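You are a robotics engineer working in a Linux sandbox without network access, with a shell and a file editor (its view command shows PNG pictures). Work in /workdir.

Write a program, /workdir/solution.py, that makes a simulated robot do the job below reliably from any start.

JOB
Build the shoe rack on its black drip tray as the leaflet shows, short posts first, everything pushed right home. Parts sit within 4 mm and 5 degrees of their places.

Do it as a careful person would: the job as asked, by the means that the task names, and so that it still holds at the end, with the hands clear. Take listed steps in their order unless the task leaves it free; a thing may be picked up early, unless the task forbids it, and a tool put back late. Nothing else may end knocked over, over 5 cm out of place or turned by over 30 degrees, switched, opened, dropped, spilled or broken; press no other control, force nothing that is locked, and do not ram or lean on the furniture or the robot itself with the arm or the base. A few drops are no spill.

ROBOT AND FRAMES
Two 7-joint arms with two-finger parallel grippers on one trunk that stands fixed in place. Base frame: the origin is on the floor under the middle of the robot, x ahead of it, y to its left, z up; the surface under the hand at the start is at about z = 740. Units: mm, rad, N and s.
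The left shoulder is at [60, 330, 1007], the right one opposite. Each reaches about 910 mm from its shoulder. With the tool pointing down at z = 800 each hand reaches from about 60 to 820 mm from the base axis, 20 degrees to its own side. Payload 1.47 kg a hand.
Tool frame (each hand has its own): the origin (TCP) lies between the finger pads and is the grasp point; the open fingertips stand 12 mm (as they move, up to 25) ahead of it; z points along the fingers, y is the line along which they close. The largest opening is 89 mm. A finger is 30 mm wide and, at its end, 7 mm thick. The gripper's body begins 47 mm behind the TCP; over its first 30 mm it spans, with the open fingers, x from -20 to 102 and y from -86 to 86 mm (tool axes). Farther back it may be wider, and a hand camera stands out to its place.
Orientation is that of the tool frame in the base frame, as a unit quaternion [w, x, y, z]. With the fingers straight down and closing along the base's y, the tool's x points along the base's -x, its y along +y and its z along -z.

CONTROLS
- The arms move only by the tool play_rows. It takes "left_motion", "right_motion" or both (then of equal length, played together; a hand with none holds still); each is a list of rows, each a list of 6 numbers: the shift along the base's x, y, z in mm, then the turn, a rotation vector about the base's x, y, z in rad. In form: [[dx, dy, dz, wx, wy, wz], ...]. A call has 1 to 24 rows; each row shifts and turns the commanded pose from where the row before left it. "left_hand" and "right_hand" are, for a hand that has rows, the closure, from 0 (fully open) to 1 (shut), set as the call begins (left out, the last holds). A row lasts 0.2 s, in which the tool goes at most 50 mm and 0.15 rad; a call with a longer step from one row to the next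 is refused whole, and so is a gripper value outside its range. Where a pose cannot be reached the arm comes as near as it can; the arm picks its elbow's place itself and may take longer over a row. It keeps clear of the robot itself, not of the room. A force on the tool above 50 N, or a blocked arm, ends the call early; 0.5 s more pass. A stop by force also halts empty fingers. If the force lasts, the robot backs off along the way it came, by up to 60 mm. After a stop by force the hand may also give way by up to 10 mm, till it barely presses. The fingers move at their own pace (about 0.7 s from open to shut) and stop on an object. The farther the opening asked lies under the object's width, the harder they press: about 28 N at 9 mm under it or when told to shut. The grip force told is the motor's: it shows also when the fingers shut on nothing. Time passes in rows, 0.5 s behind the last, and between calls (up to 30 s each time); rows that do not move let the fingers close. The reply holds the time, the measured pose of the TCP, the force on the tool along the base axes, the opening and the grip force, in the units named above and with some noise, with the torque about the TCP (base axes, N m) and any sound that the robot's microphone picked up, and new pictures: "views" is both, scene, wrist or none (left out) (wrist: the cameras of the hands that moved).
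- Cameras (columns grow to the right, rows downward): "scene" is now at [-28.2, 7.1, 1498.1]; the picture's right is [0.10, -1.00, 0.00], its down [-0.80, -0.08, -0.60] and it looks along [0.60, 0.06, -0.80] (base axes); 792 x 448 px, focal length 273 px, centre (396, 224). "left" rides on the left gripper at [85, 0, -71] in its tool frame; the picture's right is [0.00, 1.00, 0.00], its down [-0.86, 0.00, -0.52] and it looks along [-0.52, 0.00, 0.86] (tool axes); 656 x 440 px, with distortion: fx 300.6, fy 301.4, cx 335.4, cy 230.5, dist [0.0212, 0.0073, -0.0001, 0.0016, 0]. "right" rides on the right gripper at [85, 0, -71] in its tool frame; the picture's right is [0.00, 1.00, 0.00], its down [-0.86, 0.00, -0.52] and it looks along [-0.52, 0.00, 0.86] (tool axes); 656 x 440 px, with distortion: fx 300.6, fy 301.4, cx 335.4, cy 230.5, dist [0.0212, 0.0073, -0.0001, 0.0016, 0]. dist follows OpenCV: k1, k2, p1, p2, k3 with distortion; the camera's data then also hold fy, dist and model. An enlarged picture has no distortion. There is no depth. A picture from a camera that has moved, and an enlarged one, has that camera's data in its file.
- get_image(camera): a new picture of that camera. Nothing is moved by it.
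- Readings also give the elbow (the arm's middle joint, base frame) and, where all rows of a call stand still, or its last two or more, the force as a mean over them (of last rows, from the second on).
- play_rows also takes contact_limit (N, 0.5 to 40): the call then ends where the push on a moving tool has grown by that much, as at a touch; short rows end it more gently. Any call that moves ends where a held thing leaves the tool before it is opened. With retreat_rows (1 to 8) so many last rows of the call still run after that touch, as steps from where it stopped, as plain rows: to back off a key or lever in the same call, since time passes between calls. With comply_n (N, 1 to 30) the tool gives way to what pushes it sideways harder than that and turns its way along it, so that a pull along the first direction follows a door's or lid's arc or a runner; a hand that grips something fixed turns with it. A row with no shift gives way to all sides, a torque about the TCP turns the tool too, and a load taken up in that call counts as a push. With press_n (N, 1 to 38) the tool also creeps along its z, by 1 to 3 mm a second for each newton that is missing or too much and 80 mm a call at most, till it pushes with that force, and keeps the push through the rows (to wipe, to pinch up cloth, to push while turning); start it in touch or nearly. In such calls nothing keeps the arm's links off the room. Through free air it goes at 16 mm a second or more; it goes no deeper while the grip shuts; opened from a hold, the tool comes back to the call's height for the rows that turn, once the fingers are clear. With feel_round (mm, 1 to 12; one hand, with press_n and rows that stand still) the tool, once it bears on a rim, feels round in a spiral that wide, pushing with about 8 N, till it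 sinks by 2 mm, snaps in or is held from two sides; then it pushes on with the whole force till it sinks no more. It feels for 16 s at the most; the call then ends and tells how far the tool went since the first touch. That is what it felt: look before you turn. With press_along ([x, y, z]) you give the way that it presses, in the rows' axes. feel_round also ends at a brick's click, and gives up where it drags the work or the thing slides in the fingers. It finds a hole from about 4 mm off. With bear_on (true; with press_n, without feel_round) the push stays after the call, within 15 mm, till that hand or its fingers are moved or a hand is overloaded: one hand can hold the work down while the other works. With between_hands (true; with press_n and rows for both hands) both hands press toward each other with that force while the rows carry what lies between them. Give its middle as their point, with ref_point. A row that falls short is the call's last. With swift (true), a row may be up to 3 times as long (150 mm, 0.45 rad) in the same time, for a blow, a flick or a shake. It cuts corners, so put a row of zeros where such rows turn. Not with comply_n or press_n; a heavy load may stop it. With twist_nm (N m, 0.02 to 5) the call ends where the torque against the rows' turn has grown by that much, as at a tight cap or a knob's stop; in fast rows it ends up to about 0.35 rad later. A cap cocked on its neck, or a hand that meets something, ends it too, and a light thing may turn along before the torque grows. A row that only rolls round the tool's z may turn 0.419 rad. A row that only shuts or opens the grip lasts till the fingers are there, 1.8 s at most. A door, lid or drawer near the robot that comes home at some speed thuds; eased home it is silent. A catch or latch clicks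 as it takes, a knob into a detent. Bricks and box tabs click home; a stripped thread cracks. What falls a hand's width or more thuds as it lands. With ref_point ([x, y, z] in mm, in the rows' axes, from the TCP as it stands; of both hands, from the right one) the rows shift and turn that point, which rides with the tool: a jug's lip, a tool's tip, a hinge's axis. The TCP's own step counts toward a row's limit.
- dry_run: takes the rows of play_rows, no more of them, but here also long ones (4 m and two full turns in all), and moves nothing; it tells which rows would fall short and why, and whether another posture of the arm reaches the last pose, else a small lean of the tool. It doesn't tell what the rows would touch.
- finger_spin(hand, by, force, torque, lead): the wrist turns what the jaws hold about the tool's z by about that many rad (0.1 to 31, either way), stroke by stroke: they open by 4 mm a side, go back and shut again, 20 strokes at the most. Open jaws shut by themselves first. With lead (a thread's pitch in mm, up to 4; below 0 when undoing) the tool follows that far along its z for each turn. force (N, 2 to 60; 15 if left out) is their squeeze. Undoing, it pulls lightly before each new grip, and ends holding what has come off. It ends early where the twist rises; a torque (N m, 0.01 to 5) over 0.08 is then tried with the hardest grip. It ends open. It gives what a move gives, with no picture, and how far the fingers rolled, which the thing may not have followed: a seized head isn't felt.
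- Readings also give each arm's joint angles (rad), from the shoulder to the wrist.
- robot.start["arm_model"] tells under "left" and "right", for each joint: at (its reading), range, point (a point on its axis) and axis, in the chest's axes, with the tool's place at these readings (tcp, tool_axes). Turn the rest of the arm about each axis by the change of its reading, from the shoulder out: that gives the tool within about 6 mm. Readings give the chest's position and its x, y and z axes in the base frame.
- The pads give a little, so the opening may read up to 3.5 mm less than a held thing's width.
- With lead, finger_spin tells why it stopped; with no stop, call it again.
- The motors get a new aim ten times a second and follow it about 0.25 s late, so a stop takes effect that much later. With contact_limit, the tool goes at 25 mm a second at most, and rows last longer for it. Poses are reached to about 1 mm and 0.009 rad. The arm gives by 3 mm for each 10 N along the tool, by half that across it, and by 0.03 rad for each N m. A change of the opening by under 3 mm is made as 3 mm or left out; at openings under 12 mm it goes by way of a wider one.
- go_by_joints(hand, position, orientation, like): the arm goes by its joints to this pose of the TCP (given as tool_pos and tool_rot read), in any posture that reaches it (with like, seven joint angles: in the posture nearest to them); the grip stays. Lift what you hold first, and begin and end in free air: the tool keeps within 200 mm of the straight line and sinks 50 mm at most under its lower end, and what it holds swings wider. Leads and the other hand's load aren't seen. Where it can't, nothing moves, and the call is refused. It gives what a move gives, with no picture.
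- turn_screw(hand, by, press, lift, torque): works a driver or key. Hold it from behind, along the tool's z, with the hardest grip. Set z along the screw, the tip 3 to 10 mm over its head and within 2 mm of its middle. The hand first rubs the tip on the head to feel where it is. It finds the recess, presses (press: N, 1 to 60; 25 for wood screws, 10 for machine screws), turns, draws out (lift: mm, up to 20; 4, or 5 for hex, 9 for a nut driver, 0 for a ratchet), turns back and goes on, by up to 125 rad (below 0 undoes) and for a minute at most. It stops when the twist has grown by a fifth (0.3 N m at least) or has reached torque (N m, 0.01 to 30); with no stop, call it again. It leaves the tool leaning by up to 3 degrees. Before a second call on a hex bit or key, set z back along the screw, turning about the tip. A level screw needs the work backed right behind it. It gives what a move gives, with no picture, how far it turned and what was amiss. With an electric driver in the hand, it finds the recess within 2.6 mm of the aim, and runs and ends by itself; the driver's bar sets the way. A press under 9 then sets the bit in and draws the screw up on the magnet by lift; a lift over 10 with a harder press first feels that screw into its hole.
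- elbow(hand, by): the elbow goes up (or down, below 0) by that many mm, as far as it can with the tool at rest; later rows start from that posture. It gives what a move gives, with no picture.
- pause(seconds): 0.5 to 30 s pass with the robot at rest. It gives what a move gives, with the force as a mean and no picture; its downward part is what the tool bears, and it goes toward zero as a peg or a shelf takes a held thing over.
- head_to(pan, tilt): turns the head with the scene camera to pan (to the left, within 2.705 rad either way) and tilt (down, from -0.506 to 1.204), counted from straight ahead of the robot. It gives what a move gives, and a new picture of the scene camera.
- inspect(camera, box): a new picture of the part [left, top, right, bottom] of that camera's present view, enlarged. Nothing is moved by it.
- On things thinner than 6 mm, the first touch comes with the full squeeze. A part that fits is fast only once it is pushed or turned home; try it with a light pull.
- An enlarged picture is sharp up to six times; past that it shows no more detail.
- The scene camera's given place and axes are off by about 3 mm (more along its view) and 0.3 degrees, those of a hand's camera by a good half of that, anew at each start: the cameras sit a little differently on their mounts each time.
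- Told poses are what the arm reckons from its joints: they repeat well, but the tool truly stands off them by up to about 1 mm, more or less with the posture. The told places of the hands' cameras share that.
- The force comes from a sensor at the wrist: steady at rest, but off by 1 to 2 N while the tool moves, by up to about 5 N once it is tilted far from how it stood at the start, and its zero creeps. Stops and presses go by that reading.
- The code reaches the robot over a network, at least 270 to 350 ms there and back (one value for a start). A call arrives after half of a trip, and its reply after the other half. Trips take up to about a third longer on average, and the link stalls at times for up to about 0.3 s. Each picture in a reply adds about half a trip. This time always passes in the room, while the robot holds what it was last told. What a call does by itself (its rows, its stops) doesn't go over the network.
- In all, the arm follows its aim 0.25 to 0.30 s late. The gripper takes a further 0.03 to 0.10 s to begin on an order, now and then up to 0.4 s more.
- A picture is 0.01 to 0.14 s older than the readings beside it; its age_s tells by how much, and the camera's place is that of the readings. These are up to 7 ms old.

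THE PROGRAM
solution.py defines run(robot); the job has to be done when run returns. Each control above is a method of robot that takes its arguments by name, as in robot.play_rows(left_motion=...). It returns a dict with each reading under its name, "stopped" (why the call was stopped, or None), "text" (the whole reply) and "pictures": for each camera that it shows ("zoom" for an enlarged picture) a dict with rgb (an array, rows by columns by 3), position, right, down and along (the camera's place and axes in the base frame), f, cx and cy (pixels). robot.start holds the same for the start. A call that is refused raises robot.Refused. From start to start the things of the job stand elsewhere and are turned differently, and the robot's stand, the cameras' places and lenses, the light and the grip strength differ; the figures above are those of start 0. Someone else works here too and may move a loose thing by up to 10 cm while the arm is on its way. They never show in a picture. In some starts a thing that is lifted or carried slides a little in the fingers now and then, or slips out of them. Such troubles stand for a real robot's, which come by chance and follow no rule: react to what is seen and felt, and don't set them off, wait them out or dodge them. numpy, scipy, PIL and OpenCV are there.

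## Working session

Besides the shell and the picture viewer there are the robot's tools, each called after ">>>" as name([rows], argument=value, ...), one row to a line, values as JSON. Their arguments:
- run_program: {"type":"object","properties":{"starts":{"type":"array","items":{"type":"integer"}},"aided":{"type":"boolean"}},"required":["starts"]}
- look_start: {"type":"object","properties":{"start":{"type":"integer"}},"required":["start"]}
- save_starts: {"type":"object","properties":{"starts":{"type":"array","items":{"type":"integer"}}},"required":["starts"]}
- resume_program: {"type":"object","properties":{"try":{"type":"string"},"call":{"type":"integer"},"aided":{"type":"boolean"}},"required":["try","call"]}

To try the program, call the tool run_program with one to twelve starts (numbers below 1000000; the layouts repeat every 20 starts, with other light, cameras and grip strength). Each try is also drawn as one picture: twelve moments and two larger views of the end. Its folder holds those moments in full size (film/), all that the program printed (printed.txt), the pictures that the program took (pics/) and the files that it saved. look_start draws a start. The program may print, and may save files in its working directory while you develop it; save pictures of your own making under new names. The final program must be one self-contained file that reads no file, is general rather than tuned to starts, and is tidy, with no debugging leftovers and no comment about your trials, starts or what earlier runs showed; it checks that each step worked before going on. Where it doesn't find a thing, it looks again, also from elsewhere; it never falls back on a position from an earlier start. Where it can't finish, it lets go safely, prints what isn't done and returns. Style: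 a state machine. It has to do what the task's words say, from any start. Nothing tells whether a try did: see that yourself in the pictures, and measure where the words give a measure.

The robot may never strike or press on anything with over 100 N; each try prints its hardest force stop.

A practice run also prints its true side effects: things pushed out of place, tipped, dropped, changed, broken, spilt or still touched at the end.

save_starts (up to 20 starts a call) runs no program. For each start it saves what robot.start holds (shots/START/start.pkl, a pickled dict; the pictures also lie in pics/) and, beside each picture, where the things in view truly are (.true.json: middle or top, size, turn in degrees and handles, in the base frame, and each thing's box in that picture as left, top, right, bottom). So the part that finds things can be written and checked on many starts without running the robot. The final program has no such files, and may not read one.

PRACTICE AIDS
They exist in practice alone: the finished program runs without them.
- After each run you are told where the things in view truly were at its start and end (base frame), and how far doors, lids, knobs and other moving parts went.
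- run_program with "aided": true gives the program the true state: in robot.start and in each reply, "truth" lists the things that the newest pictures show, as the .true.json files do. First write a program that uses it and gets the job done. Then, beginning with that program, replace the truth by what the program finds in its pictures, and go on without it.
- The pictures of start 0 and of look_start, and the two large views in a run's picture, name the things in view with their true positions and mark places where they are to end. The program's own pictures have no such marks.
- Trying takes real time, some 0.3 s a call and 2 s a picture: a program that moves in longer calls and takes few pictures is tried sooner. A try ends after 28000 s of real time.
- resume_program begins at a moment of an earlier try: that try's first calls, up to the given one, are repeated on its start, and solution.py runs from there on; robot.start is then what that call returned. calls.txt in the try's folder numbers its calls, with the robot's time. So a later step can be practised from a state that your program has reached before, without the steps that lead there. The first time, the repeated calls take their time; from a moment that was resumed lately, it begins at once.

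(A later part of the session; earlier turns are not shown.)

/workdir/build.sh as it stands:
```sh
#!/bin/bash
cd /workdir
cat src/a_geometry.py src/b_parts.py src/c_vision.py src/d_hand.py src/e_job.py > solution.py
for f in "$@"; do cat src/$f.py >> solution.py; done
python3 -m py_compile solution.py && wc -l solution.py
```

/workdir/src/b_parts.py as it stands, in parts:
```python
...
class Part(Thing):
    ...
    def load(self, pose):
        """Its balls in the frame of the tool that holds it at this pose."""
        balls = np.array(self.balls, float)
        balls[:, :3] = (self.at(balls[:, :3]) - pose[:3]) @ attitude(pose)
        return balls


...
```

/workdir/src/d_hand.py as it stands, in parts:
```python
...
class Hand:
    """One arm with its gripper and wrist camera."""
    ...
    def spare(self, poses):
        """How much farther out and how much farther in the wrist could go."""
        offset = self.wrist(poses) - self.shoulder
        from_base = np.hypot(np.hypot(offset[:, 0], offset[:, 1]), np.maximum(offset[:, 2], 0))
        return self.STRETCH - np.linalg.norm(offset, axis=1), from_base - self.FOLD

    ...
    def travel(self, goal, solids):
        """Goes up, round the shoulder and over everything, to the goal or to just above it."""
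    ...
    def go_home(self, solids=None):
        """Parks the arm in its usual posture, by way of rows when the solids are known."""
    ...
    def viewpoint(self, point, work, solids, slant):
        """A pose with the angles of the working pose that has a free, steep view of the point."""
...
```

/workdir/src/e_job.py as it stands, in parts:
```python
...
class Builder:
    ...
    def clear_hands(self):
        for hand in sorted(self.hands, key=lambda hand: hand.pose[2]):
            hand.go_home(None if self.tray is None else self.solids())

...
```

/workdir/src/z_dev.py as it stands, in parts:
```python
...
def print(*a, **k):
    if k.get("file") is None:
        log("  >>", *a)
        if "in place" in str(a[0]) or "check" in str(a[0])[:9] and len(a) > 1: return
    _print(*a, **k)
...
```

View /workdir/runs/012_start1/film.png

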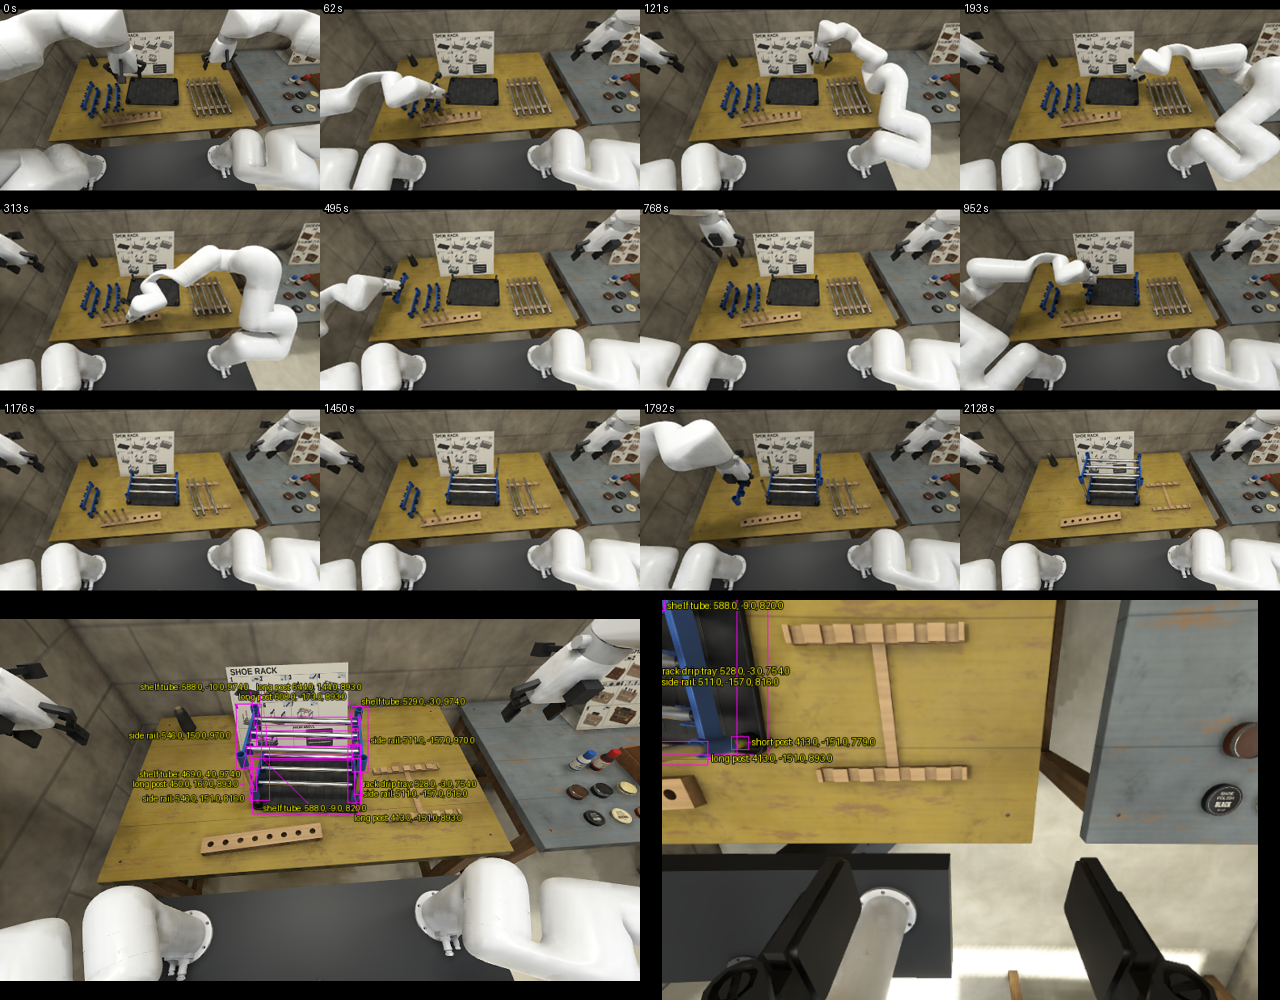

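```bash
cd /workdir && wc runs/012_start1/log.txt && cut -c1-210 runs/012_start1/log.txt | head -150
```

```text
  755  8428 51867 runs/012_start1/log.txt
[0s #0] survey
  tray [536.0, 4.0, 740.0] -6.0 holder [320.0, 148.0, 740.0] -86.0 edge 633.0
   side rail [520.0, 454.0, 762.0] 357.0 0.88
   side rail [482.0, 316.0, 762.0] 180.0 0.88
   side rail [490.0, 254.0, 762.0] 186.0 0.86
   side rail [458.0, 398.0, 762.0] 180.0 0.85
   shelf tube [458.0, -264.0, 760.0] 0.0 0.69
   shelf tube [458.0, -308.0, 760.0] 0.0 0.67
   shelf tube [460.0, -480.0, 760.0] 0.0 0.66
   shelf tube [460.0, -436.0, 760.0] 1.5 0.65
   shelf tube [460.0, -394.0, 760.0] 0.0 0.62
   shelf tube [460.0, -350.0, 760.0] 0.0 0.6
[43s #24] calibrate
    #30 sight [455.0, 172.5, 768.0] off [-0.3, -0.9] slant [0.0, 0.02] h 220 score 0.86
    #32 sight [455.5, 173.9, 768.0] off [0.6, 1.4] slant [-0.01, 0.0] h 221 score 0.87
    #34 sight [455.6, 173.6, 768.0] off [0.1, -0.3] slant [0.15, 0.18] h 182 score 0.82
    #36 sight [455.3, 172.0, 768.0] off [-0.3, -1.6] slant [0.0, 0.1] h 191 score 0.87
    #38 sight [453.3, 173.0, 768.0] off [-2.0, 0.9] slant [0.02, 0.22] h 204 score 0.86
    #40 sight [452.8, 172.9, 768.0] off [-0.5, -0.1] slant [0.01, 0.01] h 160 score 0.85
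    #42 sight [452.7, 175.1, 768.0] off [-0.1, 2.2] slant [0.0, -0.02] h 159 score 0.85
    #47 sight [613.6, -164.8, 768.0] off [-3.1, 0.5] slant [0.01, 0.0] h 139 score 0.87
    #49 sight [615.6, -165.0, 768.0] off [2.0, -0.1] slant [-0.01, 0.01] h 130 score 0.84
    #51 sight [615.5, -164.9, 768.0] off [-0.1, 0.1] slant [0.22, -0.22] h 131 score 0.72
    #53 sight [613.7, -164.8, 768.0] off [-1.8, 0.1] slant [-0.0, 0.12] h 130 score 0.86
    #55 sight [612.7, -166.7, 768.0] off [-1.0, -1.9] slant [-0.0, -0.26] h 158 score 0.87
    #57 sight [612.9, -166.7, 768.0] off [0.2, 0.0] slant [-0.01, -0.0] h 160 score 0.87
    #59 sight [614.1, -168.1, 768.0] off [1.2, -1.5] slant [-0.0, 0.01] h 159 score 0.87
  cal left [-1.12, -1.65, 1.06, -1.81, -1.43, -1.95, 1.67, -1.1, 0.64] max 2.0
  cal right [0.26, 1.64, 0.45, -0.54, 0.26, -0.11, 0.46, 1.78, 0.14] max 1.4
[121s #59] count_posts
    #72 not found [321.6, 125.8, 890.0] score 0.26
    #74 not found [324.7, 81.4, 890.0] score 0.27
    #76 not found [327.8, 37.0, 890.0] score 0.30
    #78 not found [330.9, -7.4, 890.0] score 0.42
  posts [('long post', [305.4, 304.6]), ('long post', [308.5, 260.2]), ('long post', [311.4, 215.4]), ('long post', [314.2, 170.8]), ('short post', [317.4, 126.7]), ('short post', [319.9, 82.3]), ('short post',
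[147s #78] plan
  move far right short post right Hold(flip=0, tilt=22, offset=0) [319.9, 82.3, 775.0] 0 Spin(turn=75, roll=0) -> [616.7, -165.4, 779.0] Spin(turn=30, roll=0) 0.9
[147s #78] fetch
    #82 sight [319.6, 80.7, 810.0] off [-0.3, -1.5] slant [0.01, 0.02] h 131 score 0.89
    #87 play_rows {'contact_limit': 6} -> z 802.1 xy [318.3, 77.0] F [0.1, 0.2, -0.4] T [-0.03, 0.0, 0.0] gap 27.6 stop=None
  part was [319.6, 80.7, 775.0] 0.0 gap 16.0
[173s #89] aim
    #91 sight [614.5, -166.4, 768.0] off [-2.2, -1.1] slant [0.01, 0.01] h 189 score 0.87
  tray [533.8, 2.9, 740.0] -6.0 goal [614.5, -166.4, 779.0]
[176s #91] seat
  set_down at [611.8, -167.6, 806.7, 24.0, 22.0, 0.0]
    #94 play_rows {'contact_limit': 2.5} -> z 806.3 xy [611.5, -167.9] F [0.3, 0.0, 0.1] T [0.02, -0.04, 0.0] gap 16.0 stop=stopped in row 5 (right hand): the force on the tool changed by as much as was asked; 
    #95 play_rows {'press_n': 14} -> z 806.4 xy [612.3, -167.6] F [-3.6, -3.0, 14.0] T [-0.01, 0.03, 0.02] gap 16.0 stop=None
  height -0.3 pose off [0.5, 0.0, -0.3, 0.3, 0.3, -0.3]
[186s #96] check
    #100 sight [614.7, -166.2, 814.0] off [0.2, 0.2] slant [-0.11, -0.23] h 129 score 0.83
    #102 sight [613.9, -166.0, 814.0] off [-0.6, 0.4] slant [-0.11, 0.33] h 130 score 0.72
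  >>    check [-0.1  0.3 -0.4]
  >> far right short post: in place
  truth ('short post', [0.5, -0.6, 0.0], -138.0, {'tilt': 0})
[193s #102] plan
  move far left short post left Hold(flip=0, tilt=22, offset=0) [325.8, -6.9, 775.0] 0 Spin(turn=300, roll=0) -> [648.0, 151.8, 779.0] Spin(turn=330, roll=0) 0.9
[193s #102] fetch
    #106 sight [325.6, -7.4, 810.0] off [-0.2, -0.5] slant [0.01, 0.02] h 145 score 0.88
    #110 play_rows {'contact_limit': 6} -> z 802.7 xy [323.5, -4.3] F [-0.3, 0.4, 0.5] T [-0.04, -0.03, 0.0] gap 27.9 stop=None
  part was [325.6, -7.4, 775.0] 0.0 gap 16.0
[214s #112] aim
    #114 sight [648.9, 152.6, 768.0] off [0.9, 0.8] slant [0.0, 0.02] h 189 score 0.86
  tray [534.7, 3.7, 740.0] -6.0 goal [648.9, 152.6, 779.0]
[218s #114] seat
  set_down at [646.4, 154.3, 806.7, 324.0, 22.0, 0.0]
    #117 play_rows {'contact_limit': 2.5} -> z 826.3 xy [645.9, 154.0] F [0.0, 0.7, 0.3] T [-0.08, 0.02, -0.04] gap 16.0 stop=stopped in row 4 (left hand): the force on the tool changed by as much as was asked;
    #118 play_rows {'press_n': 8, 'feel_round': 4} -> z 806.6 xy [645.0, 155.0] F [-0.1, 0.5, 1.3] T [-0.03, 0.01, -0.01] gap 16.0 stop=stopped in row 3 (left hand): it sank and bears again, or is held from two
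    #119 play_rows {'press_n': 14} -> z 806.6 xy [645.5, 154.5] F [-4.1, 3.2, 12.6] T [0.05, 0.16, -0.02] gap 16.0 stop=None
  height -0.1 pose off [-0.9, 0.2, -0.1, -0.0, 0.4, -0.1]
[230s #120] check
    #124 sight [648.3, 152.7, 814.0] off [-0.5, 0.1] slant [-0.1, -0.32] h 128 score 0.54
    #126 sight [648.7, 153.1, 814.0] off [-0.2, 0.5] slant [-0.09, 0.31] h 158 score 0.75
  >>    check [-0.3  0.3 -0.6]
  >> far left short post: in place
  truth ('short post', [0.1, -0.6, 0.0], -63.0, {'tilt': 0})
[237s #126] plan
  move near right short post right Hold(flip=0, tilt=22, offset=0) [323.0, 37.6, 775.0] 0 Spin(turn=75, roll=0) -> [420.5, -145.2, 779.0] Spin(turn=45, roll=0) 0.9
[237s #126] fetch
    #130 sight [322.9, 36.3, 810.0] off [-0.1, -1.3] slant [-0.0, 0.01] h 129 score 0.89
    #135 play_rows {'contact_limit': 6} -> z 802.5 xy [321.6, 32.5] F [-0.3, 0.0, -0.6] T [0.01, -0.04, -0.03] gap 27.9 stop=None
  part was [322.9, 36.3, 775.0] 0.0 gap 16.0
[259s #137] aim
    #139 sight [419.7, -145.5, 768.0] off [-0.8, -0.3] slant [0.0, 0.0] h 178 score 0.88
  tray [533.9, 3.4, 740.0] -6.0 goal [419.7, -145.5, 779.0]
[262s #139] seat
  set_down at [417.4, -147.3, 806.7, 39.0, 22.0, 0.0]
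    #142 play_rows {'contact_limit': 2.5} -> z 826.6 xy [417.1, -147.8] F [-0.5, -0.2, -0.8] T [0.04, -0.08, -0.02] gap 16.0 stop=stopped in row 4 (right hand): the force on the tool changed by as much as was a
    #143 play_rows {'press_n': 8, 'feel_round': 4} -> z 805.7 xy [409.5, -153.1] F [6.1, -9.1, 10.7] T [-0.17, -0.22, -0.03] gap 16.0 stop=None
    #144 play_rows {'press_n': 14} -> z 805.7 xy [409.6, -152.6] F [3.5, -11.7, 16.3] T [-0.22, -0.15, -0.01] gap 16.0 stop=None
  height -1.0 pose off [-7.8, -5.3, -1.0, -0.5, 0.1, -0.8]
[284s #145] check
    #149 sight [412.4, -151.3, 814.0] off [-7.4, -5.8] slant [0.06, -0.19] h 130 score 0.89
    #151 sight [412.1, -150.5, 814.0] off [-7.6, -5.0] slant [-0.05, 0.38] h 129 score 0.74
  >>    check [-7.5 -5.5 -1.4]
  >> near right short post: in place
  truth ('short post', [-6.7, -5.5, 0.0], -125.0, {'tilt': 0})
[290s #151] plan
  move near left short post right Hold(flip=0, tilt=22, offset=0) [317.4, 126.7, 775.0] 0 Spin(turn=45, roll=0) -> [453.2, 172.8, 779.0] Spin(turn=75, roll=0) 0.9
[290s #151] fetch
    #155 sight [316.8, 125.2, 810.0] off [-0.6, -1.5] slant [0.01, 0.0] h 134 score 0.89
    #160 play_rows {'contact_limit': 6} -> z 801.7 xy [315.0, 122.5] F [0.0, -0.5, -1.0] T [0.1, -0.03, 0.01] gap 27.6 stop=None
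  part was [316.8, 125.2, 775.0] 0.0 gap 16.0
[316s #162] aim
    #164 sight [449.0, 167.3, 768.0] off [-4.2, -5.4] slant [0.02, 0.03] h 247 score 0.88
  tray [529.7, -2.0, 740.0] -6.0 goal [449.0, 167.3, 779.0]
[318s #164] seat
  set_down at [447.9, 164.5, 806.7, 69.0, 22.0, 0.0]
    #167 play_rows {'contact_limit': 2.5} -> z 825.8 xy [448.3, 164.9] F [0.1, -0.6, -0.5] T [0.09, -0.06, -0.01] gap 16.0 stop=stopped in row 4 (right hand): the force on the tool changed by as much as was ask
    #168 play_rows {'press_n': 8, 'feel_round': 4} -> z 806.0 xy [448.3, 164.3] F [0.3, -0.1, -0.5] T [0.08, 0.02, 0.01] gap 16.0 stop=stopped in row 3 (right hand): it sank and bears again, or is held from two
    #169 play_rows {'press_n': 14} -> z 806.0 xy [448.3, 164.6] F [-3.1, -8.1, 14.8] T [-0.11, 0.08, 0.01] gap 16.0 stop=None
  height -0.7 pose off [0.4, 0.1, -0.7, -0.3, 0.3, -0.0]
[332s #170] check
    #174 sight [448.6, 167.0, 814.0] off [-0.3, -0.3] slant [-0.0, -0.23] h 129 score 0.84
    #177 sight [448.5, 167.4, 814.0] off [-0.5, 0.0] slant [-0.16, 0.32] h 189 score 0.73
  >>    check [-0.3 -0.2 -0.7]
  >> near left short post: in place
  truth ('short post', [0.0, -0.3, 0.0], -62.0, {'tilt': 0})
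[340s #177] plan
  move lower right rail left Hold(flip=0, tilt=25, offset=0) [520.0, 454.0, 762.0] 357 Spin(turn=0, roll=0) -> [513.0, -161.1, 816.0] Spin(turn=0, roll=0) 0.2
[340s #177] fetch
    #181 sight [420.5, 461.4, 784.0] off [-1.6, 2.2] slant [0.0, 0.01] h 189 score 0.80
    #183 sight [616.3, 449.7, 784.0] off [-1.6, 0.9] slant [0.01, 0.02] h 159 score 0.78
    #187 play_rows {'contact_limit': 6} -> z 778.8 xy [515.3, 464.9] F [0.4, 0.4, 1.1] T [-0.05, 0.13, -0.03] gap 32.9 stop=None
  part was [518.4, 455.6, 762.0] 356.6 gap 26.0
[365s #189] aim
  TROUBLE the left arm fell short of its goal
  >> aim: the left arm fell short of its goal
[371s #191] put_back
  set_down at [515.6, 464.7, 779.0, 356.6, 25.0, 0.0]
    #194 play_rows {'contact_limit': 2.5} -> z 778.9 xy [515.3, 465.3] F [0.0, 0.4, 0.9] T [-0.06, 0.03, -0.04] gap 26.0 stop=stopped in row 9 (left hand): the force on the tool changed by as much as was asked;
    #195 play_rows {'press_n': 4} -> z 778.8 xy [515.6, 465.4] F [-0.3, 0.4, 4.9] T [-0.04, 0.13, -0.02] gap 26.0 stop=None
  height -0.2 pose off [0.0, 0.7, -0.2, -0.0, 0.2, -0.1]
[386s #196] survey
  tray [528.0, -2.0, 740.0] -6.0 holder [320.0, 146.0, 740.0] -86.0 edge 633.0
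   side rail [482.0, 316.0, 762.0] 180.0 0.88
   side rail [518.0, 456.0, 762.0] 357.0 0.87
   side rail [456.0, 400.0, 762.0] 180.0 0.85
   side rail [488.0, 254.0, 762.0] 186.0 0.84
   shelf tube [456.0, -266.0, 760.0] 0.0 0.69
   shelf tube [460.0, -438.0, 760.0] 0.0 0.67
   shelf tube [460.0, -480.0, 760.0] 1.5 0.66
   shelf tube [458.0, -308.0, 760.0] 0.0 0.66
   shelf tube [460.0, -396.0, 760.0] 0.0 0.6
   shelf tube [458.0, -352.0, 760.0] 0.0 0.59
[428s #222] calibrate
  cal left [-1.12, -1.65, 1.06, -1.81, -1.43, -1.95, 1.67, -1.1, 0.64] max 2.0
  cal right [0.26, 1.64, 0.45, -0.54, 0.26, -0.11, 0.46, 1.78, 0.14] max 1.4
[428s #222] count_posts
    #236 not found [321.6, 123.8, 890.0] score 0.25
```

```bash
cd /workdir && cat > sl.sh <<'E'
#!/bin/bash
# compact log
grep -v -E "^   (side rail|shelf tube)|  cal |not found.*890|^  posts|>> .*in place|\] (plan|calibrate|count_posts|seat|check|aim|fetch)|>> (aim|fetch|check|seat):" "$1" | sed -E "s/stop=stopped in row [0-9]+ \((left|right) hand\): //; s/the force on the tool changed by as much as was asked;?/TOUCH/; s/play_rows //; s/stop=None//; s/'contact_limit'/cl/; s/'press_n'/p/; s/'feel_round'/feel/; s/Hold\(flip=/H(/; s/Spin\(turn=/S(/g; s/(tilt|offset|roll)=//g; s/it sank and bears again, or is held from two.*/SANK/; s/ T \[[^]]*\]//; s/, /,/g" | cut -c1-170
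E
chmod +x sl.sh; ./sl.sh runs/012_start1/log.txt | sed -n '85,330p' | grep -v "^    #[0-9]* sight.*score 0.[789]" | head -190
```

```text
    #195 {p: 4} -> z 778.8 xy [515.6,465.4] F [-0.3,0.4,4.9] gap 26.0 
  height -0.2 pose off [0.0,0.7,-0.2,-0.0,0.2,-0.1]
[386s #196] survey
  tray [528.0,-2.0,740.0] -6.0 holder [320.0,146.0,740.0] -86.0 edge 633.0
    #236 not found [321.6,123.8,810.0] score 0.34
    #238 not found [324.7,79.4,810.0] score 0.32
    #240 not found [327.8,35.0,810.0] score 0.36
    #242 not found [330.9,-9.4,810.0] score 0.32
  move lower right rail left H(0,37,0) [518.0,456.0,762.0] 357 S(0,0) -> [511.3,-161.1,816.0] S(0,0) 0.4
    #252 {cl: 6} -> z 778.4 xy [514.8,465.9] F [0.7,0.8,0.9] gap 32.9 
  part was [518.9,457.4,762.0] 356.8 gap 26.0
  TROUBLE the left arm fell short of its goal
[490s #256] put_back
  set_down at [514.6,466.6,779.2,356.8,37.0,0.0]
    #259 {cl: 2.5} -> z 778.8 xy [514.3,466.2] F [0.5,1.3,2.0] gap 26.0 TOUCH the commanded pose now lies on the row's line,as far along as the tool got
    #260 {p: 4} -> z 778.8 xy [514.4,466.2] F [1.3,1.0,3.7] gap 26.0 
  height -0.4 pose off [-0.2,-0.4,-0.4,-0.2,0.3,0.2]
[504s #261] survey
  tray [528.0,-2.0,740.0] -6.0 holder [320.0,146.0,740.0] -86.0 edge 633.0
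    #301 not found [321.6,123.8,810.0] score 0.37
    #303 not found [324.7,79.4,810.0] score 0.44
    #305 not found [327.8,35.0,810.0] score 0.17
    #307 not found [330.9,-9.4,810.0] score 0.31
  move lower right rail left H(0,12,0) [520.0,458.0,762.0] 357 S(0,0) -> [511.3,-161.1,816.0] S(0,0) 0.5
    #317 {cl: 6} -> z 776.7 xy [517.0,467.4] F [0.9,0.2,1.3] gap 32.5 
  part was [518.3,458.1,762.0] 356.7 gap 26.0
  TROUBLE the left arm fell short of its goal
[608s #321] put_back
  set_down at [517.2,467.2,777.3,356.7,12.0,0.0]
    #324 {cl: 2.5} -> z 777.7 xy [517.5,467.8] F [0.6,0.0,0.5] gap 26.0 TOUCH the commanded pose now lies on the row's line,as far along as the tool got
    #325 {p: 4} -> z 777.2 xy [517.5,467.6] F [1.2,0.0,3.5] gap 26.0 
  height -0.1 pose off [0.3,0.4,-0.1,-0.2,0.2,0.1]
[622s #326] survey
  tray [528.0,-2.0,740.0] -6.0 holder [320.0,146.0,740.0] -86.0 edge 631.0
    #366 not found [321.6,123.8,810.0] score 0.40
    #368 not found [324.7,79.4,810.0] score 0.38
    #370 not found [327.8,35.0,810.0] score 0.22
    #372 not found [330.9,-9.4,810.0] score 0.31
  move lower right rail left H(180,0,0) [456.0,398.0,762.0] 180 S(0,0) -> [511.3,-161.1,816.0] S(0,0) 2.9
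    #383 {cl: 6} -> z 774.1 xy [456.6,390.0] F [0.5,0.6,1.0] gap 32.9 
  part was [456.9,398.7,762.0] 178.3 gap 26.0
  TROUBLE the left arm fell short of its goal
[734s #388] put_back
  set_down at [456.6,389.7,774.5,358.3,0.0,0.0]
    #392 {cl: 2.5} -> z 774.5 xy [456.8,389.7] F [0.2,0.5,1.4] gap 26.0 TOUCH the commanded pose now lies on the row's line,as far along as the tool got
    #393 {p: 4} -> z 774.4 xy [457.2,389.8] F [1.0,0.6,3.2] gap 26.0 
  height -0.1 pose off [0.6,0.1,-0.1,-0.0,-0.1,0.1]
[750s #394] survey
  tray [528.0,-2.0,740.0] -6.0 holder [320.0,146.0,740.0] -86.0 edge 631.0
    #434 not found [321.6,123.8,810.0] score 0.39
    #436 not found [324.7,79.4,810.0] score 0.44
    #438 not found [327.8,35.0,810.0] score 0.23
    #440 not found [330.9,-9.4,810.0] score 0.33
  move lower right rail right H(180,25,0) [488.0,256.0,762.0] 186 S(0,0) -> [511.3,-161.1,816.0] S(0,0) 2.6
    #452 {cl: 6} -> z 779.3 xy [486.2,242.9] F [-0.6,0.1,-0.9] gap 32.9 
  part was [488.4,252.4,762.0] 184.8 gap 26.0
  tray [527.7,-2.9,740.0] -6.52 goal [509.5,-161.9,816.0]
  set_down at [513.9,-153.4,833.0,173.5,25.0,0.0]
    #463 {cl: 2.5} -> z 834.0 xy [513.8,-152.9] F [-0.8,0.0,-0.6] gap 26.0 TOUCH the commanded pose now lies on the row's line,as far along as the tool got
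    #464 {p: 14} -> z 833.5 xy [515.1,-152.4] F [-4.0,-1.6,17.2] gap 26.0 
  height 0.5 pose off [1.2,1.0,0.5,-0.3,0.2,0.1]
  >>    check [-0.   0.3 -0.7]
  >>    check [-0.1  0.4 -0.1]
  truth ('side rail',[1.5,4.9,0.0],83.0,{'tilt': 0})
  move lower left rail left H(180,25,0) [482.0,318.0,762.0] 180 S(0,0) -> [545.9,156.0,816.0] S(0,0) 0.1
    #488 {cl: 6} -> z 778.9 xy [478.7,307.3] F [0.5,1.1,1.6] gap 32.9 
  part was [482.2,316.0,762.0] 179.8 gap 26.0
  tray [528.7,-1.7,740.0] -6.48 goal [546.7,157.3,816.0]
  set_down at [542.4,148.7,833.0,353.5,25.0,0.0]
    #498 {cl: 2.5} -> z 833.0 xy [542.2,148.1] F [0.0,1.4,2.1] gap 26.0 TOUCH the commanded pose now lies on the row's line,as far along as the tool got
    #499 {p: 14} -> z 832.6 xy [543.0,146.6] F [-2.9,2.3,13.9] gap 26.0 
  height -0.4 pose off [0.6,-2.1,-0.4,-0.3,0.2,0.1]
  >>    check [-0.1 -0.6 -0.1]
  >>    check [ 0.7 -0.6 -0.4]
  truth ('side rail',[-0.7,-6.3,0.0],-97.0,{'tilt': 0})
  move lower far tube right H(0,12,0) [458.0,-352.0,760.0] 0 S(0,0) -> [588.3,-8.5,820.0] S(0,0) 0.9
    #515 sight [304.8,-354.7,760.0] off [1.8,-2.7] slant [-0.01,0.01] h 339 score 0.65
    #517 sight [613.1,-349.2,760.0] off [0.1,2.8] slant [-0.0,-0.03] h 160 score 0.68
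    #521 {cl: 6} -> z 778.3 xy [457.7,-350.9] F [-0.8,-0.4,-0.7] gap 27.9 
  part was [458.9,-351.9,760.0] 1.0 gap 15.6
    #528 sight [606.6,-172.7,838.0] off [-1.4,-0.9] slant [-0.22,0.24] h 130 score 0.58
  tray [527.8,-3.1,740.0] -6.59 goal [587.4,-10.0,820.0]
  set_down at [587.2,-11.6,838.3,83.4,12.0,0.0]
    #535 {cl: 2.5} -> z 838.4 xy [588.0,-11.5] F [-1.0,0.2,0.0] gap 15.6 TOUCH the commanded pose now lies on the row's line,as far along as the tool got
    #536 {p: 14} -> z 837.9 xy [588.9,-10.3] F [-2.0,-1.8,12.9] gap 15.6 
  height -0.4 pose off [1.7,1.3,-0.4,0.1,0.2,-0.8]
    #542 sight [569.3,-166.2,820.0] off [-0.3,-2.3] slant [-0.1,0.02] h 138 score 0.68
    #544 sight [568.8,-162.4,820.0] off [-0.8,1.6] slant [-0.18,0.28] h 158 score 0.69
  >>    check [  1.5  -2.5 -14.4]
    #546 sight [602.8,144.5,820.0] off [-2.3,0.4] slant [-0.09,-0.0] h 138 score 0.68
    #548 sight [606.3,144.1,820.0] off [1.1,0.1] slant [-0.12,0.23] h 130 score 0.66
  >>    check [-1.   0.7  3.4]
  truth ('shelf tube',[0.6,1.0,0.0],83.0,{'tilt': 11})
  move lower middle tube right H(0,25,0) [462.0,-480.0,760.0] 2 S(0,12) -> [527.8,-3.1,820.0] S(0,0) 0.9
    #552 sight [306.9,-484.5,760.0] off [-0.1,-0.5] slant [-0.0,-0.0] h 280 score 0.64
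    #554 sight [615.2,-477.3,760.0] off [-1.8,-1.4] slant [0.01,0.01] h 159 score 0.64
    #558 {cl: 6} -> z 779.2 xy [457.9,-486.0] F [-0.8,0.1,-0.6] gap 28.3 
  part was [461.0,-480.9,760.0] 1.3 gap 16.0
  tray [527.9,-2.8,740.0] -6.59 goal [527.9,-2.8,820.0]
  set_down at [527.5,-6.1,840.0,83.4,25.0,0.0]
    #572 {cl: 2.5} -> z 839.8 xy [527.5,-6.7] F [-0.4,0.3,1.0] gap 16.0 
    #573 {p: 14} -> z 838.9 xy [528.4,-5.5] F [-0.8,-0.6,11.0] gap 16.0 
  height -1.1 pose off [0.9,0.6,-1.1,-0.0,0.3,-0.3]
    #578 sight [510.6,-155.5,820.0] off [0.5,1.3] slant [-0.1,-0.22] h 145 score 0.69
  >>    check [0.5 1.2 0.5]
    #585 sight [546.3,150.7,820.0] off [0.6,-0.5] slant [-0.19,0.28] h 160 score 0.68
  >>    check [ 0.3 -0.3  0.7]
  truth ('shelf tube',[60.1,-6.2,0.0],83.0,{'tilt': 11})
  move lower near tube right H(0,25,0) [460.0,-438.0,760.0] 0 S(0,12) -> [468.3,4.1,820.0] S(0,0) 0.9
    #589 sight [306.0,-440.4,760.0] off [1.0,-2.4] slant [-0.0,0.01] h 339 score 0.63
    #591 sight [614.5,-433.9,760.0] off [-0.5,4.1] slant [-0.01,-0.04] h 159 score 0.66
    #595 {cl: 6} -> z 778.8 xy [456.3,-441.1] F [-0.8,0.2,-0.6] gap 27.6 
  part was [460.2,-437.1,760.0] 1.2 gap 16.0
  tray [528.0,-2.2,740.0] -6.62 goal [468.4,4.7,820.0]
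  set_down at [468.0,1.3,840.0,83.4,25.0,0.0]
    #609 {cl: 2.5} -> z 839.4 xy [468.3,0.9] F [-1.0,0.3,0.2] gap 16.0 
    #610 {p: 14} -> z 838.6 xy [469.2,1.6] F [-1.7,-1.1,11.6] gap 16.0 
  height -1.4 pose off [1.2,0.3,-1.4,-0.2,0.5,-0.4]
    #616 sight [450.6,-148.5,820.0] off [0.1,0.8] slant [-0.1,-0.19] h 153 score 0.67
  >>    check [-0.2  0.8 -0.4]
    #622 sight [486.8,158.2,820.0] off [0.6,-0.4] slant [-0.19,0.28] h 159 score 0.67
  >>    check [ 0.4 -0.4  0. ]
  truth ('shelf tube',[119.6,-13.7,0.0],83.0,{'tilt': 11})
  move far right long post right H(0,22,0) [305.4,304.6,815.0] 0 S(90,0) -> [606.9,-172.5,893.0] S(30,0) 0.0
  TROUBLE the right arm fell short of its goal
[1170s #626] survey
  tray [528.0,-2.0,740.0] -6.0 holder [320.0,146.0,740.0] -86.0 edge 631.0
    #665 not found [321.6,123.8,810.0] score 0.34
    #667 not found [324.7,79.4,810.0] score 0.31
    #669 not found [327.8,35.0,810.0] score 0.32
    #671 not found [330.9,-9.4,810.0] score 0.31
  move far right long post right H(0,32,0) [308.5,260.0,815.0] 0 S(90,0) -> [608.7,-171.4,893.0] S(30,0) 0.1
  TROUBLE the right arm fell short of its goal
[1267s #679] survey
  tray [528.0,-2.0,740.0] -6.0 holder [320.0,146.0,740.0] -86.0 edge 633.0
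    #719 not found [321.6,123.8,810.0] score 0.22
    #721 not found [324.7,79.4,810.0] score 0.44
    #723 not found [327.8,35.0,810.0] score 0.26
    #725 not found [330.9,-9.4,810.0] score 0.32
  move far right long post right H(0,12,0) [308.3,260.1,815.0] 0 S(75,0) -> [608.7,-171.4,893.0] S(30,0) 0.3
    #734 {cl: 6} -> z 870.1 xy [307.0,256.0] F [-0.8,0.5,-0.9] gap 27.9 
  part was [307.8,258.3,815.0] 0.0 gap 16.0
  tray [526.6,-2.2,740.0] -6.0 goal [607.4,-171.6,893.0]
  set_down at [605.9,-172.3,948.3,24.0,12.0,0.0]
    #742 {cl: 2.5} -> z 948.5 xy [606.0,-172.6] F [-0.7,0.4,0.7] gap 16.0 
    #743 {p: 14} -> z 948.0 xy [607.1,-172.6] F [-1.6,0.3,11.4] gap 16.0 
  height -0.3 pose off [1.2,-0.3,-0.3,0.1,0.5,-0.1]
    #750 sight [607.2,-169.9,968.0] off [-0.1,1.7] slant [-0.11,0.34] h 130 score 0.68
  >>    check [ 0.   1.4 -0.9]
  truth ('long post',[0.6,0.6,0.0],-137.0,{'tilt': 1})
  move far left long post right H(0,42,0) [314.1,170.9,815.0] 0 S(75,0) -> [640.8,146.6,893.0] S(60,0) 0.5
    #759 {cl: 6} -> z 872.1 xy [313.4,164.6] F [-0.9,0.4,-0.7] gap 27.6 
  part was [313.8,169.7,815.0] 0.0 gap 16.0
  tray [529.5,-4.3,740.0] -6.0 goal [643.7,144.6,893.0]
  set_down at [640.6,140.2,949.9,54.0,42.0,0.0]
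    #767 {cl: 2.5} -> z 950.0 xy [640.6,140.1] F [-0.4,0.9,0.7] gap 16.0 
    #768 {p: 14} -> z 949.2 xy [640.6,140.2] F [-0.8,0.4,11.2] gap 16.0 
  height -0.7 pose off [0.0,-0.0,-0.7,0.1,0.3,0.0]
    #776 not found [643.7,144.6,968.0] score 0.41
    #778 not found [643.7,144.6,968.0] score 0.33
  TROUBLE nothing is to be seen where expected at [644. 145. 968.]
[1444s #778] survey
  tray [528.0,-2.0,740.0] -6.0 holder [318.0,146.0,740.0] -86.0 edge 633.0
    #810 not found [310.2,257.0,810.0] score 0.43
    #814 not found [316.4,168.2,810.0] score 0.21
    #816 not found [319.6,123.8,810.0] score 0.28
    #818 not found [322.7,79.4,810.0] score 0.29
    #820 not found [325.8,35.0,810.0] score 0.32
    #822 not found [328.9,-9.4,810.0] score 0.32
  move near right long post right H(0,12,0) [311.4,215.3,815.0] 0 S(75,0) -> [413.8,-150.9,893.0] S(45,0) 0.3
  TROUBLE the right arm fell short of its goal
[1535s #828] survey
  tray [528.0,-4.0,740.0] -6.0 holder [318.0,146.0,740.0] -86.0 edge 631.0
    #861 not found [310.2,257.0,810.0] score 0.45
    #865 not found [316.4,168.2,810.0] score 0.26
    #867 not found [319.6,123.8,810.0] score 0.26
    #869 not found [322.7,79.4,810.0] score 0.30
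    #871 not found [325.8,35.0,810.0] score 0.25
    #873 not found [328.9,-9.4,810.0] score 0.33
  move near right long post left H(0,22,0) [311.5,215.7,815.0] 0 S(240,0) -> [413.8,-152.9,893.0] S(300,0) 0.5
    #881 {cl: 6} -> z 872.3 xy [313.5,218.2] F [-0.5,0.4,0.9] gap 27.6 
  part was [311.3,215.4,815.0] 0.0 gap 15.6
  tray [527.0,-0.2,740.0] -6.0 goal [412.8,-149.1,893.0]
  set_down at [411.5,-146.4,949.7,294.0,22.0,0.0]
    #889 {cl: 2.5} -> z 950.2 xy [411.1,-147.0] F [-0.5,0.9,2.2] gap 15.6 TOUCH the commanded pose now lies on the row's line,as far along as the tool got
    #890 {p: 14} -> z 949.6 xy [411.1,-148.3] F [-0.9,2.0,12.0] gap 15.6 
  height -0.1 pose off [-0.4,-1.9,-0.1,-0.1,0.6,0.1]
    #895 not found [412.8,-149.1,968.0] score 0.44
    #897 sight [413.3,-147.9,968.0] off [0.6,1.2] slant [-0.46,-0.33] h 129 score 0.60
  >>    check [0.3 1.1 0.5]
```

```bash
cd /workdir && sed -n '185,193p' runs/012_start1/calls.txt | cut -c1-900; ls runs/012_start1 | head -20; du -sh runs/012_start1; df -h . | tail -1
```

```text
185 358.1 s play_rows
186 359.2 s play_rows
187 362.0 s play_rows
188 363.7 s play_rows
189 364.8 s play_rows
190 366.4 s play_rows
191 371.2 s play_rows
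192 376.2 s play_rows
193 377.3 s play_rows
calls.txt
film
film.png
log.txt
pics
printed.txt
solution.py
119M	runs/012_start1
/dev/vda        252G  1.9G   80G   3% /
```

```bash
cd /workdir && cat > src/x_reach.py <<'E'

def run(robot):
    B = Builder(robot); L, R = B.hands
    B.clear_hands()
    S = np.array([B.TABLE_TOP], float)
    def go(h, p, S):
        try: h.travel(np.array(p, float), S); ok = "ok"
        except Trouble as e: ok = "SHORT"
        t = h.reading["text"]
        print(h.name, np.round(p).tolist(), ok, np.round(h.pose).tolist(), h.reading[h.name + "_joint angles"], "spare", np.round(h.spare(np.array([p], float))).ravel(), "elbow", h.reading[h.name+"_elbow"])
        if ok != "ok": print("    ", [l for l in t.split("\n") if not l.startswith(("left_", "right_", "clock", "chest", "head"))])
    S[0, 6] = 850
    L.load = None
    go(L, [515, 465, 900, -3, 25, 0], S)
    w = np.array([511, -152, 833, -6, 25, 0.])
    S[0, 6] = 814
    go(L, L.viewpoint(np.array([415, -151, 814.]), w, np.array([B.TABLE_TOP], float), (0, 0)), S)
    go(L, L.viewpoint(np.array([608, -172, 814.]), w, np.array([B.TABLE_TOP], float), (0, 0)), S)
    go(L, w, S)
    L.go_home(S)
    w = np.array([305, 304, 870, 90, 22, 0.])
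    S[0, 6] = 890
    go(R, R.viewpoint(np.array([305, 304, 890.]), w, np.array([B.TABLE_TOP], float), (0, 0)), S)
    go(R, w, S)
    R.go_home(S)
E
./build.sh x_reach
```

```text
1022 solution.py
```

>>> run_program(starts=[1], aided=true)

```text
start 1: the program ran to its end; ended at 49 s after 14 calls; force stops 0; side effects: none; picture: runs/013_start1/film.png
truly, at the start (base frame, mm): rack drip tray middle [535.0, 3.0, 754.0], turned -96.0 degrees; short post middle [317.0, 125.0, 775.0], turned -86.0 degrees; short post middle [320.0, 80.0, 775.0], turned -86.0 degrees; short post middle [323.0, 36.0, 775.0], turned -86.0 degrees; short post middle [326.0, -8.0, 775.0], turned -86.0 degrees; side rail middle [489.0, 248.0, 762.0], turned -85.0 degrees; side rail middle [482.0, 309.0, 762.0], turned -90.0 degrees; shelf tube middle [458.0, -265.0, 760.0], turned 1.0 degrees; shelf tube middle [459.0, -308.0, 760.0], turned 1.0 degrees; shelf tube middle [459.0, -351.0, 760.0], turned 1.0 degrees; long post middle [305.0, 302.0, 815.0], turned -86.0 degrees; long post middle [308.0, 258.0, 815.0], turned -86.0 degrees; long post middle [311.0, 214.0, 815.0], turned -86.0 degrees; long post middle [314.0, 169.0, 815.0], turned -86.0 degrees; side rail middle [457.0, 392.0, 762.0], turned -92.0 degrees; side rail middle [519.0, 459.0, 762.0], turned 87.0 degrees
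truly, at the end (base frame, mm): rack drip tray middle [535.0, 3.0, 754.0], turned -96.0 degrees; short post middle [317.0, 125.0, 775.0], turned -86.0 degrees; short post middle [320.0, 80.0, 775.0], turned -86.0 degrees; short post middle [323.0, 36.0, 775.0], turned -86.0 degrees; short post middle [326.0, -8.0, 775.0], turned -86.0 degrees; side rail middle [489.0, 248.0, 762.0], turned -85.0 degrees; side rail middle [482.0, 309.0, 762.0], turned -90.0 degrees; shelf tube middle [458.0, -265.0, 760.0], turned 1.0 degrees; shelf tube middle [459.0, -308.0, 760.0], turned 1.0 degrees; shelf tube middle [459.0, -351.0, 760.0], turned 1.0 degrees; long post middle [305.0, 302.0, 815.0], turned -86.0 degrees; long post middle [308.0, 258.0, 815.0], turned -86.0 degrees; long post middle [311.0, 214.0, 815.0], turned -86.0 degrees; long post middle [314.0, 169.0, 815.0], turned -86.0 degrees; side rail middle [457.0, 392.0, 762.0], turned -92.0 degrees; side rail middle [519.0, 459.0, 762.0], turned 87.0 degrees
left [515, 465, 900, -3, 25, 0] ok [514.0, 464.0, 900.0, -3.0, 25.0, -0.0] [1.25, -1.365, -1.361, 2.393, -1.485, 1.176, 0.511] spare [329. 135.] elbow [19.1, 616.1, 1078.1]
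left [368.0, -145.0, 843.0, -6.0, 25.0, 0.0] ok [369.0, -144.0, 850.0, -6.0, 25.0, 0.0] [1.649, 0.401, -0.6, 2.068, -0.305, 0.522, 1.26] spare [214. 250.] elbow [76.9, 173.8, 1260.1]
left [561.0, -166.0, 843.0, -6.0, 25.0, 0.0] ok [561.0, -166.0, 850.0, -6.0, 25.0, -0.0] [1.162, 0.763, -0.421, 1.487, -0.03, 0.618, 0.806] spare [ 93. 371.] elbow [174.0, 121.0, 1186.2]
left [511.0, -152.0, 833.0, -6.0, 25.0, 0.0] ok [511.0, -151.0, 849.0, -6.0, 25.0, -0.0] [1.288, 0.634, -0.475, 1.719, -0.087, 0.541, 0.906] spare [136. 328.] elbow [141.9, 134.2, 1215.9]
right [304.0, 251.0, 922.0, 90.0, 22.0, 0.0] ok [306.0, 251.0, 924.0, 90.0, 22.0, -0.0] [1.134, 0.356, 0.003, 1.827, 0.265, 0.625, -0.62] spare [160. 304.] elbow [124.1, -193.0, 1263.1]
right [305.0, 304.0, 870.0, 90.0, 22.0, 0.0] ok [304.0, 304.0, 925.0, 90.0, 22.0, -0.0] [1.162, 0.511, 0.009, 1.59, 0.223, 0.698, -0.553] spare [122. 342.] elbow [135.0, -155.9, 1237.0]
```

```bash
cd /workdir && cat > solution.py <<'E'
def run(robot):
    print(robot.start["text"][:1500])
E
```

```text
(no output)
```

>>> resume_program(try="012_start1", call=191)

```text
start 1: the program ran to its end; ended at 371 s after 0 calls; force stops 0; side effects: rack rail is still touched; picture: runs/014_start1/film.png
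truly, at the start (base frame, mm): rack drip tray middle [535.0, 3.0, 754.0], turned -96.0 degrees; short post middle [317.0, 125.0, 775.0], turned -86.0 degrees; short post middle [320.0, 80.0, 775.0], turned -86.0 degrees; short post middle [323.0, 36.0, 775.0], turned -86.0 degrees; short post middle [326.0, -8.0, 775.0], turned -86.0 degrees; side rail middle [489.0, 248.0, 762.0], turned -85.0 degrees; side rail middle [482.0, 309.0, 762.0], turned -90.0 degrees; shelf tube middle [458.0, -265.0, 760.0], turned 1.0 degrees; shelf tube middle [459.0, -308.0, 760.0], turned 1.0 degrees; shelf tube middle [459.0, -351.0, 760.0], turned 1.0 degrees; long post middle [305.0, 302.0, 815.0], turned -86.0 degrees; long post middle [308.0, 258.0, 815.0], turned -86.0 degrees; long post middle [311.0, 214.0, 815.0], turned -86.0 degrees; long post middle [314.0, 169.0, 815.0], turned -86.0 degrees; side rail middle [457.0, 392.0, 762.0], turned -92.0 degrees; side rail middle [519.0, 459.0, 762.0], turned 87.0 degrees
truly, at the end (base frame, mm): rack drip tray middle [528.0, -3.0, 754.0], turned -97.0 degrees; short post middle [449.0, 167.0, 779.0], turned -62.0 degrees; short post middle [608.0, -173.0, 779.0], turned -138.0 degrees; short post middle [413.0, -151.0, 779.0], turned -125.0 degrees; short post middle [644.0, 145.0, 779.0], turned -63.0 degrees; side rail middle [489.0, 248.0, 762.0], turned -85.0 degrees; side rail middle [482.0, 309.0, 762.0], turned -90.0 degrees; shelf tube middle [458.0, -265.0, 760.0], turned 1.0 degrees; shelf tube middle [459.0, -308.0, 760.0], turned 1.0 degrees; shelf tube middle [459.0, -351.0, 760.0], turned 1.0 degrees; long post middle [305.0, 302.0, 815.0], turned -86.0 degrees; long post middle [308.0, 258.0, 815.0],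 turned -86.0 degrees; long post middle [311.0, 214.0, 815.0], turned -86.0 degrees; long post middle [314.0, 169.0, 815.0], turned -86.0 degrees; side rail middle [457.0, 392.0, 762.0], turned -92.0 degrees; side rail middle [428.0, -141.0, 852.0], turned 85.0 degrees
clock: 371.2
left_tool_pos: [424.4, -136.3, 867.7]
left_tool_rot: [0.014, 0.975, -0.047, 0.215]
left_force: [0.4, 0.3, 0.0]
left_torque: [-0.05, 0.11, -0.02]
left_finger_gap: 26.0
left_gripper_force: 25.2
left_joint angles: [3.06, -1.258, -1.548, 1.883, -1.7, 1.548, 1.717]
left_elbow: [342.1, 300.8, 1098.0]
left hand out of reach, approached as far as the arm can: row 19 (row 19: joint 1 at its end (1 is at the shoulder); short by 14.0 mm and 0.0 rad)
right_tool_pos: [399.9, -500.1, 1120.1]
right_tool_rot: [0.001, 0.996, 0.002, 0.088]
right_force: [0.0, -0.5, -0.6]
right_torque: [0.08, 0.02, 0.03]
right_finger_gap: 88.7
right_gripper_force: 0.2
right_joint angles: [1.145, -1.127, -0.806, 1.995, -0.85, 1.81, 0.323]
right_elbow: [-9.0, -571.8, 1166.1]
left joints allow a turn about the tool's z of: [4.712, -1.222]
chest position: [0.0, 0.0, 1007.1]
chest axes: [[1.0, -0.0001, 0.0], [0.0001, 1.0, 0.0], [0.0, 0.0, 1.0]]
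head pan, tilt: [-0.08, 0.997]
```

```bash
cd /workdir && python3 - <<'E'
import pickle,numpy as np
s=pickle.load(open('shots/1/start.pkl','rb'))
for h in('left','right'):
    m=s['arm_model'][h]
    print(h, m if not isinstance(m,dict) else {k:(v if k!='joints' else None) for k,v in m.items()})
    if isinstance(m,dict) and 'joints' in m:
        for j in m['joints']: print('  ',j)
E
cat > src/x_reach.py <<'E'

def run(robot):
    B = Builder(robot); L, R = B.hands
    B.clear_hands()
    S = np.array([B.TABLE_TOP], float)
    def go(h, p):
        try: h.travel(np.array(p, float), S); ok = "ok"
        except Trouble as e: ok = "SHORT"
        t = h.reading["text"]
        print("  ", np.round(p).astype(int).tolist(), ok, np.round(h.reading[h.name + "_joint angles"], 1).tolist(), np.round(h.reading[h.name+"_elbow"]).astype(int).tolist(), h.reading["clock"], *[l[-90:] for l in t.split("\n") if "reach" in l])
    for name, rest in (("A", Hand.REST), ("B", [-1.84, 1.0, 2.24, 1.9, -0.8, 1.9, 0.3]), ("C", [-0.45, -0.5, 0, 1.9, 0, 1.6, -0.4])):
        L.REST = rest; L.at_home = False
        try: L.go_home(S)
        except Trouble as e: print(e)
        print(name, np.round(L.reading["left_joint angles"], 1).tolist(), L.reading["left_elbow"], L.reading["clock"])
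        for p in ([400, 465, 850, -3, 25, 0], [600, 465, 850, -3, 25, 0], [515, 465, 830, -3, 25, 0], [424, -150, 868, -6, 25, 0], [620, -170, 868, -6, 25, 0], [480, 320, 850, 0, 25, 0], [320, 0, 950, -60, 22, 0],  [520, -160, 1000, -170, 0, 0], [480, 620, 850, 0, 25, 0]):
            go(L, p)
E
./build.sh x_reach
```

```text
left {'at': [0.77074, -0.31119, -0.13003, 2.07363, -0.04224, 1.37619, -2.48779], 'range': [[-3.05433, 3.05433], [-2.02458, 2.05949], [-3.05433, 3.05433], [-0.05236, 3.15905], [-3.05433, 3.05433], [-1.65806, 3.10669], [-3.05433, 3.05433]], 'point': [[60.0, 330.0, 0.0], [60.0, 330.0, 0.0], [-4.4, 392.5, 278.9], [35.9, 362.9, 294.9], [316.3, 151.6, 304.8], [316.3, 151.6, 304.8], [376.7, 105.4, 207.8]], 'axis': [[0.0, 0.0, -1.0], [0.6967, 0.7174, 0.0], [0.2196, -0.2133, -0.952], [0.6022, 0.7974, -0.0397], [-0.7784, 0.5974, 0.1928], [0.6091, 0.7931, 0.0017], [-0.0014, -0.001, 1.0]], 'slides': [False, False, False, False, False, False, False], 'tcp': [376.9, 105.6, 58.0], 'tool_axes': [[-1.0, 0.0012, -0.0014], [0.0012, 1.0, 0.001], [0.0014, 0.001, -1.0]]}
right {'at': [1.18997, -0.53669, -0.96726, 2.13768, -0.44646, 1.35246, -2.74366], 'range': [[-3.05433, 3.05433], [-2.02458, 2.05949], [-3.05433, 3.05433], [-0.05236, 3.15905], [-3.05433, 3.05433], [-1.65806, 3.10669], [-3.05433, 3.05433]], 'point': [[60.0, -330.0, 0.0], [60.0, -330.0, 0.0], [4.3, -469.1, 251.8], [54.0, -461.4, 267.0], [389.1, -356.6, 261.1], [389.1, -356.6, 261.1], [459.1, -327.2, 164.1]], 'axis': [[0.0, 0.0, 1.0], [-0.9283, 0.3718, 0.0], [-0.1901, -0.4746, 0.8594], [-0.2638, 0.8679, 0.4209], [0.8998, 0.3786, -0.2167], [-0.3879, 0.9217, -0.0006], [0.0002, -0.0005, -1.0]], 'slides': [False, False, False, False, False, False, False], 'tcp': [459.2, -327.3, 14.3], 'tool_axes': [[-1.0, -0.0005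, -0.0002], [-0.0005, 1.0, -0.0005], [0.0002, -0.0005, -1.0]]}
1014 solution.py
```

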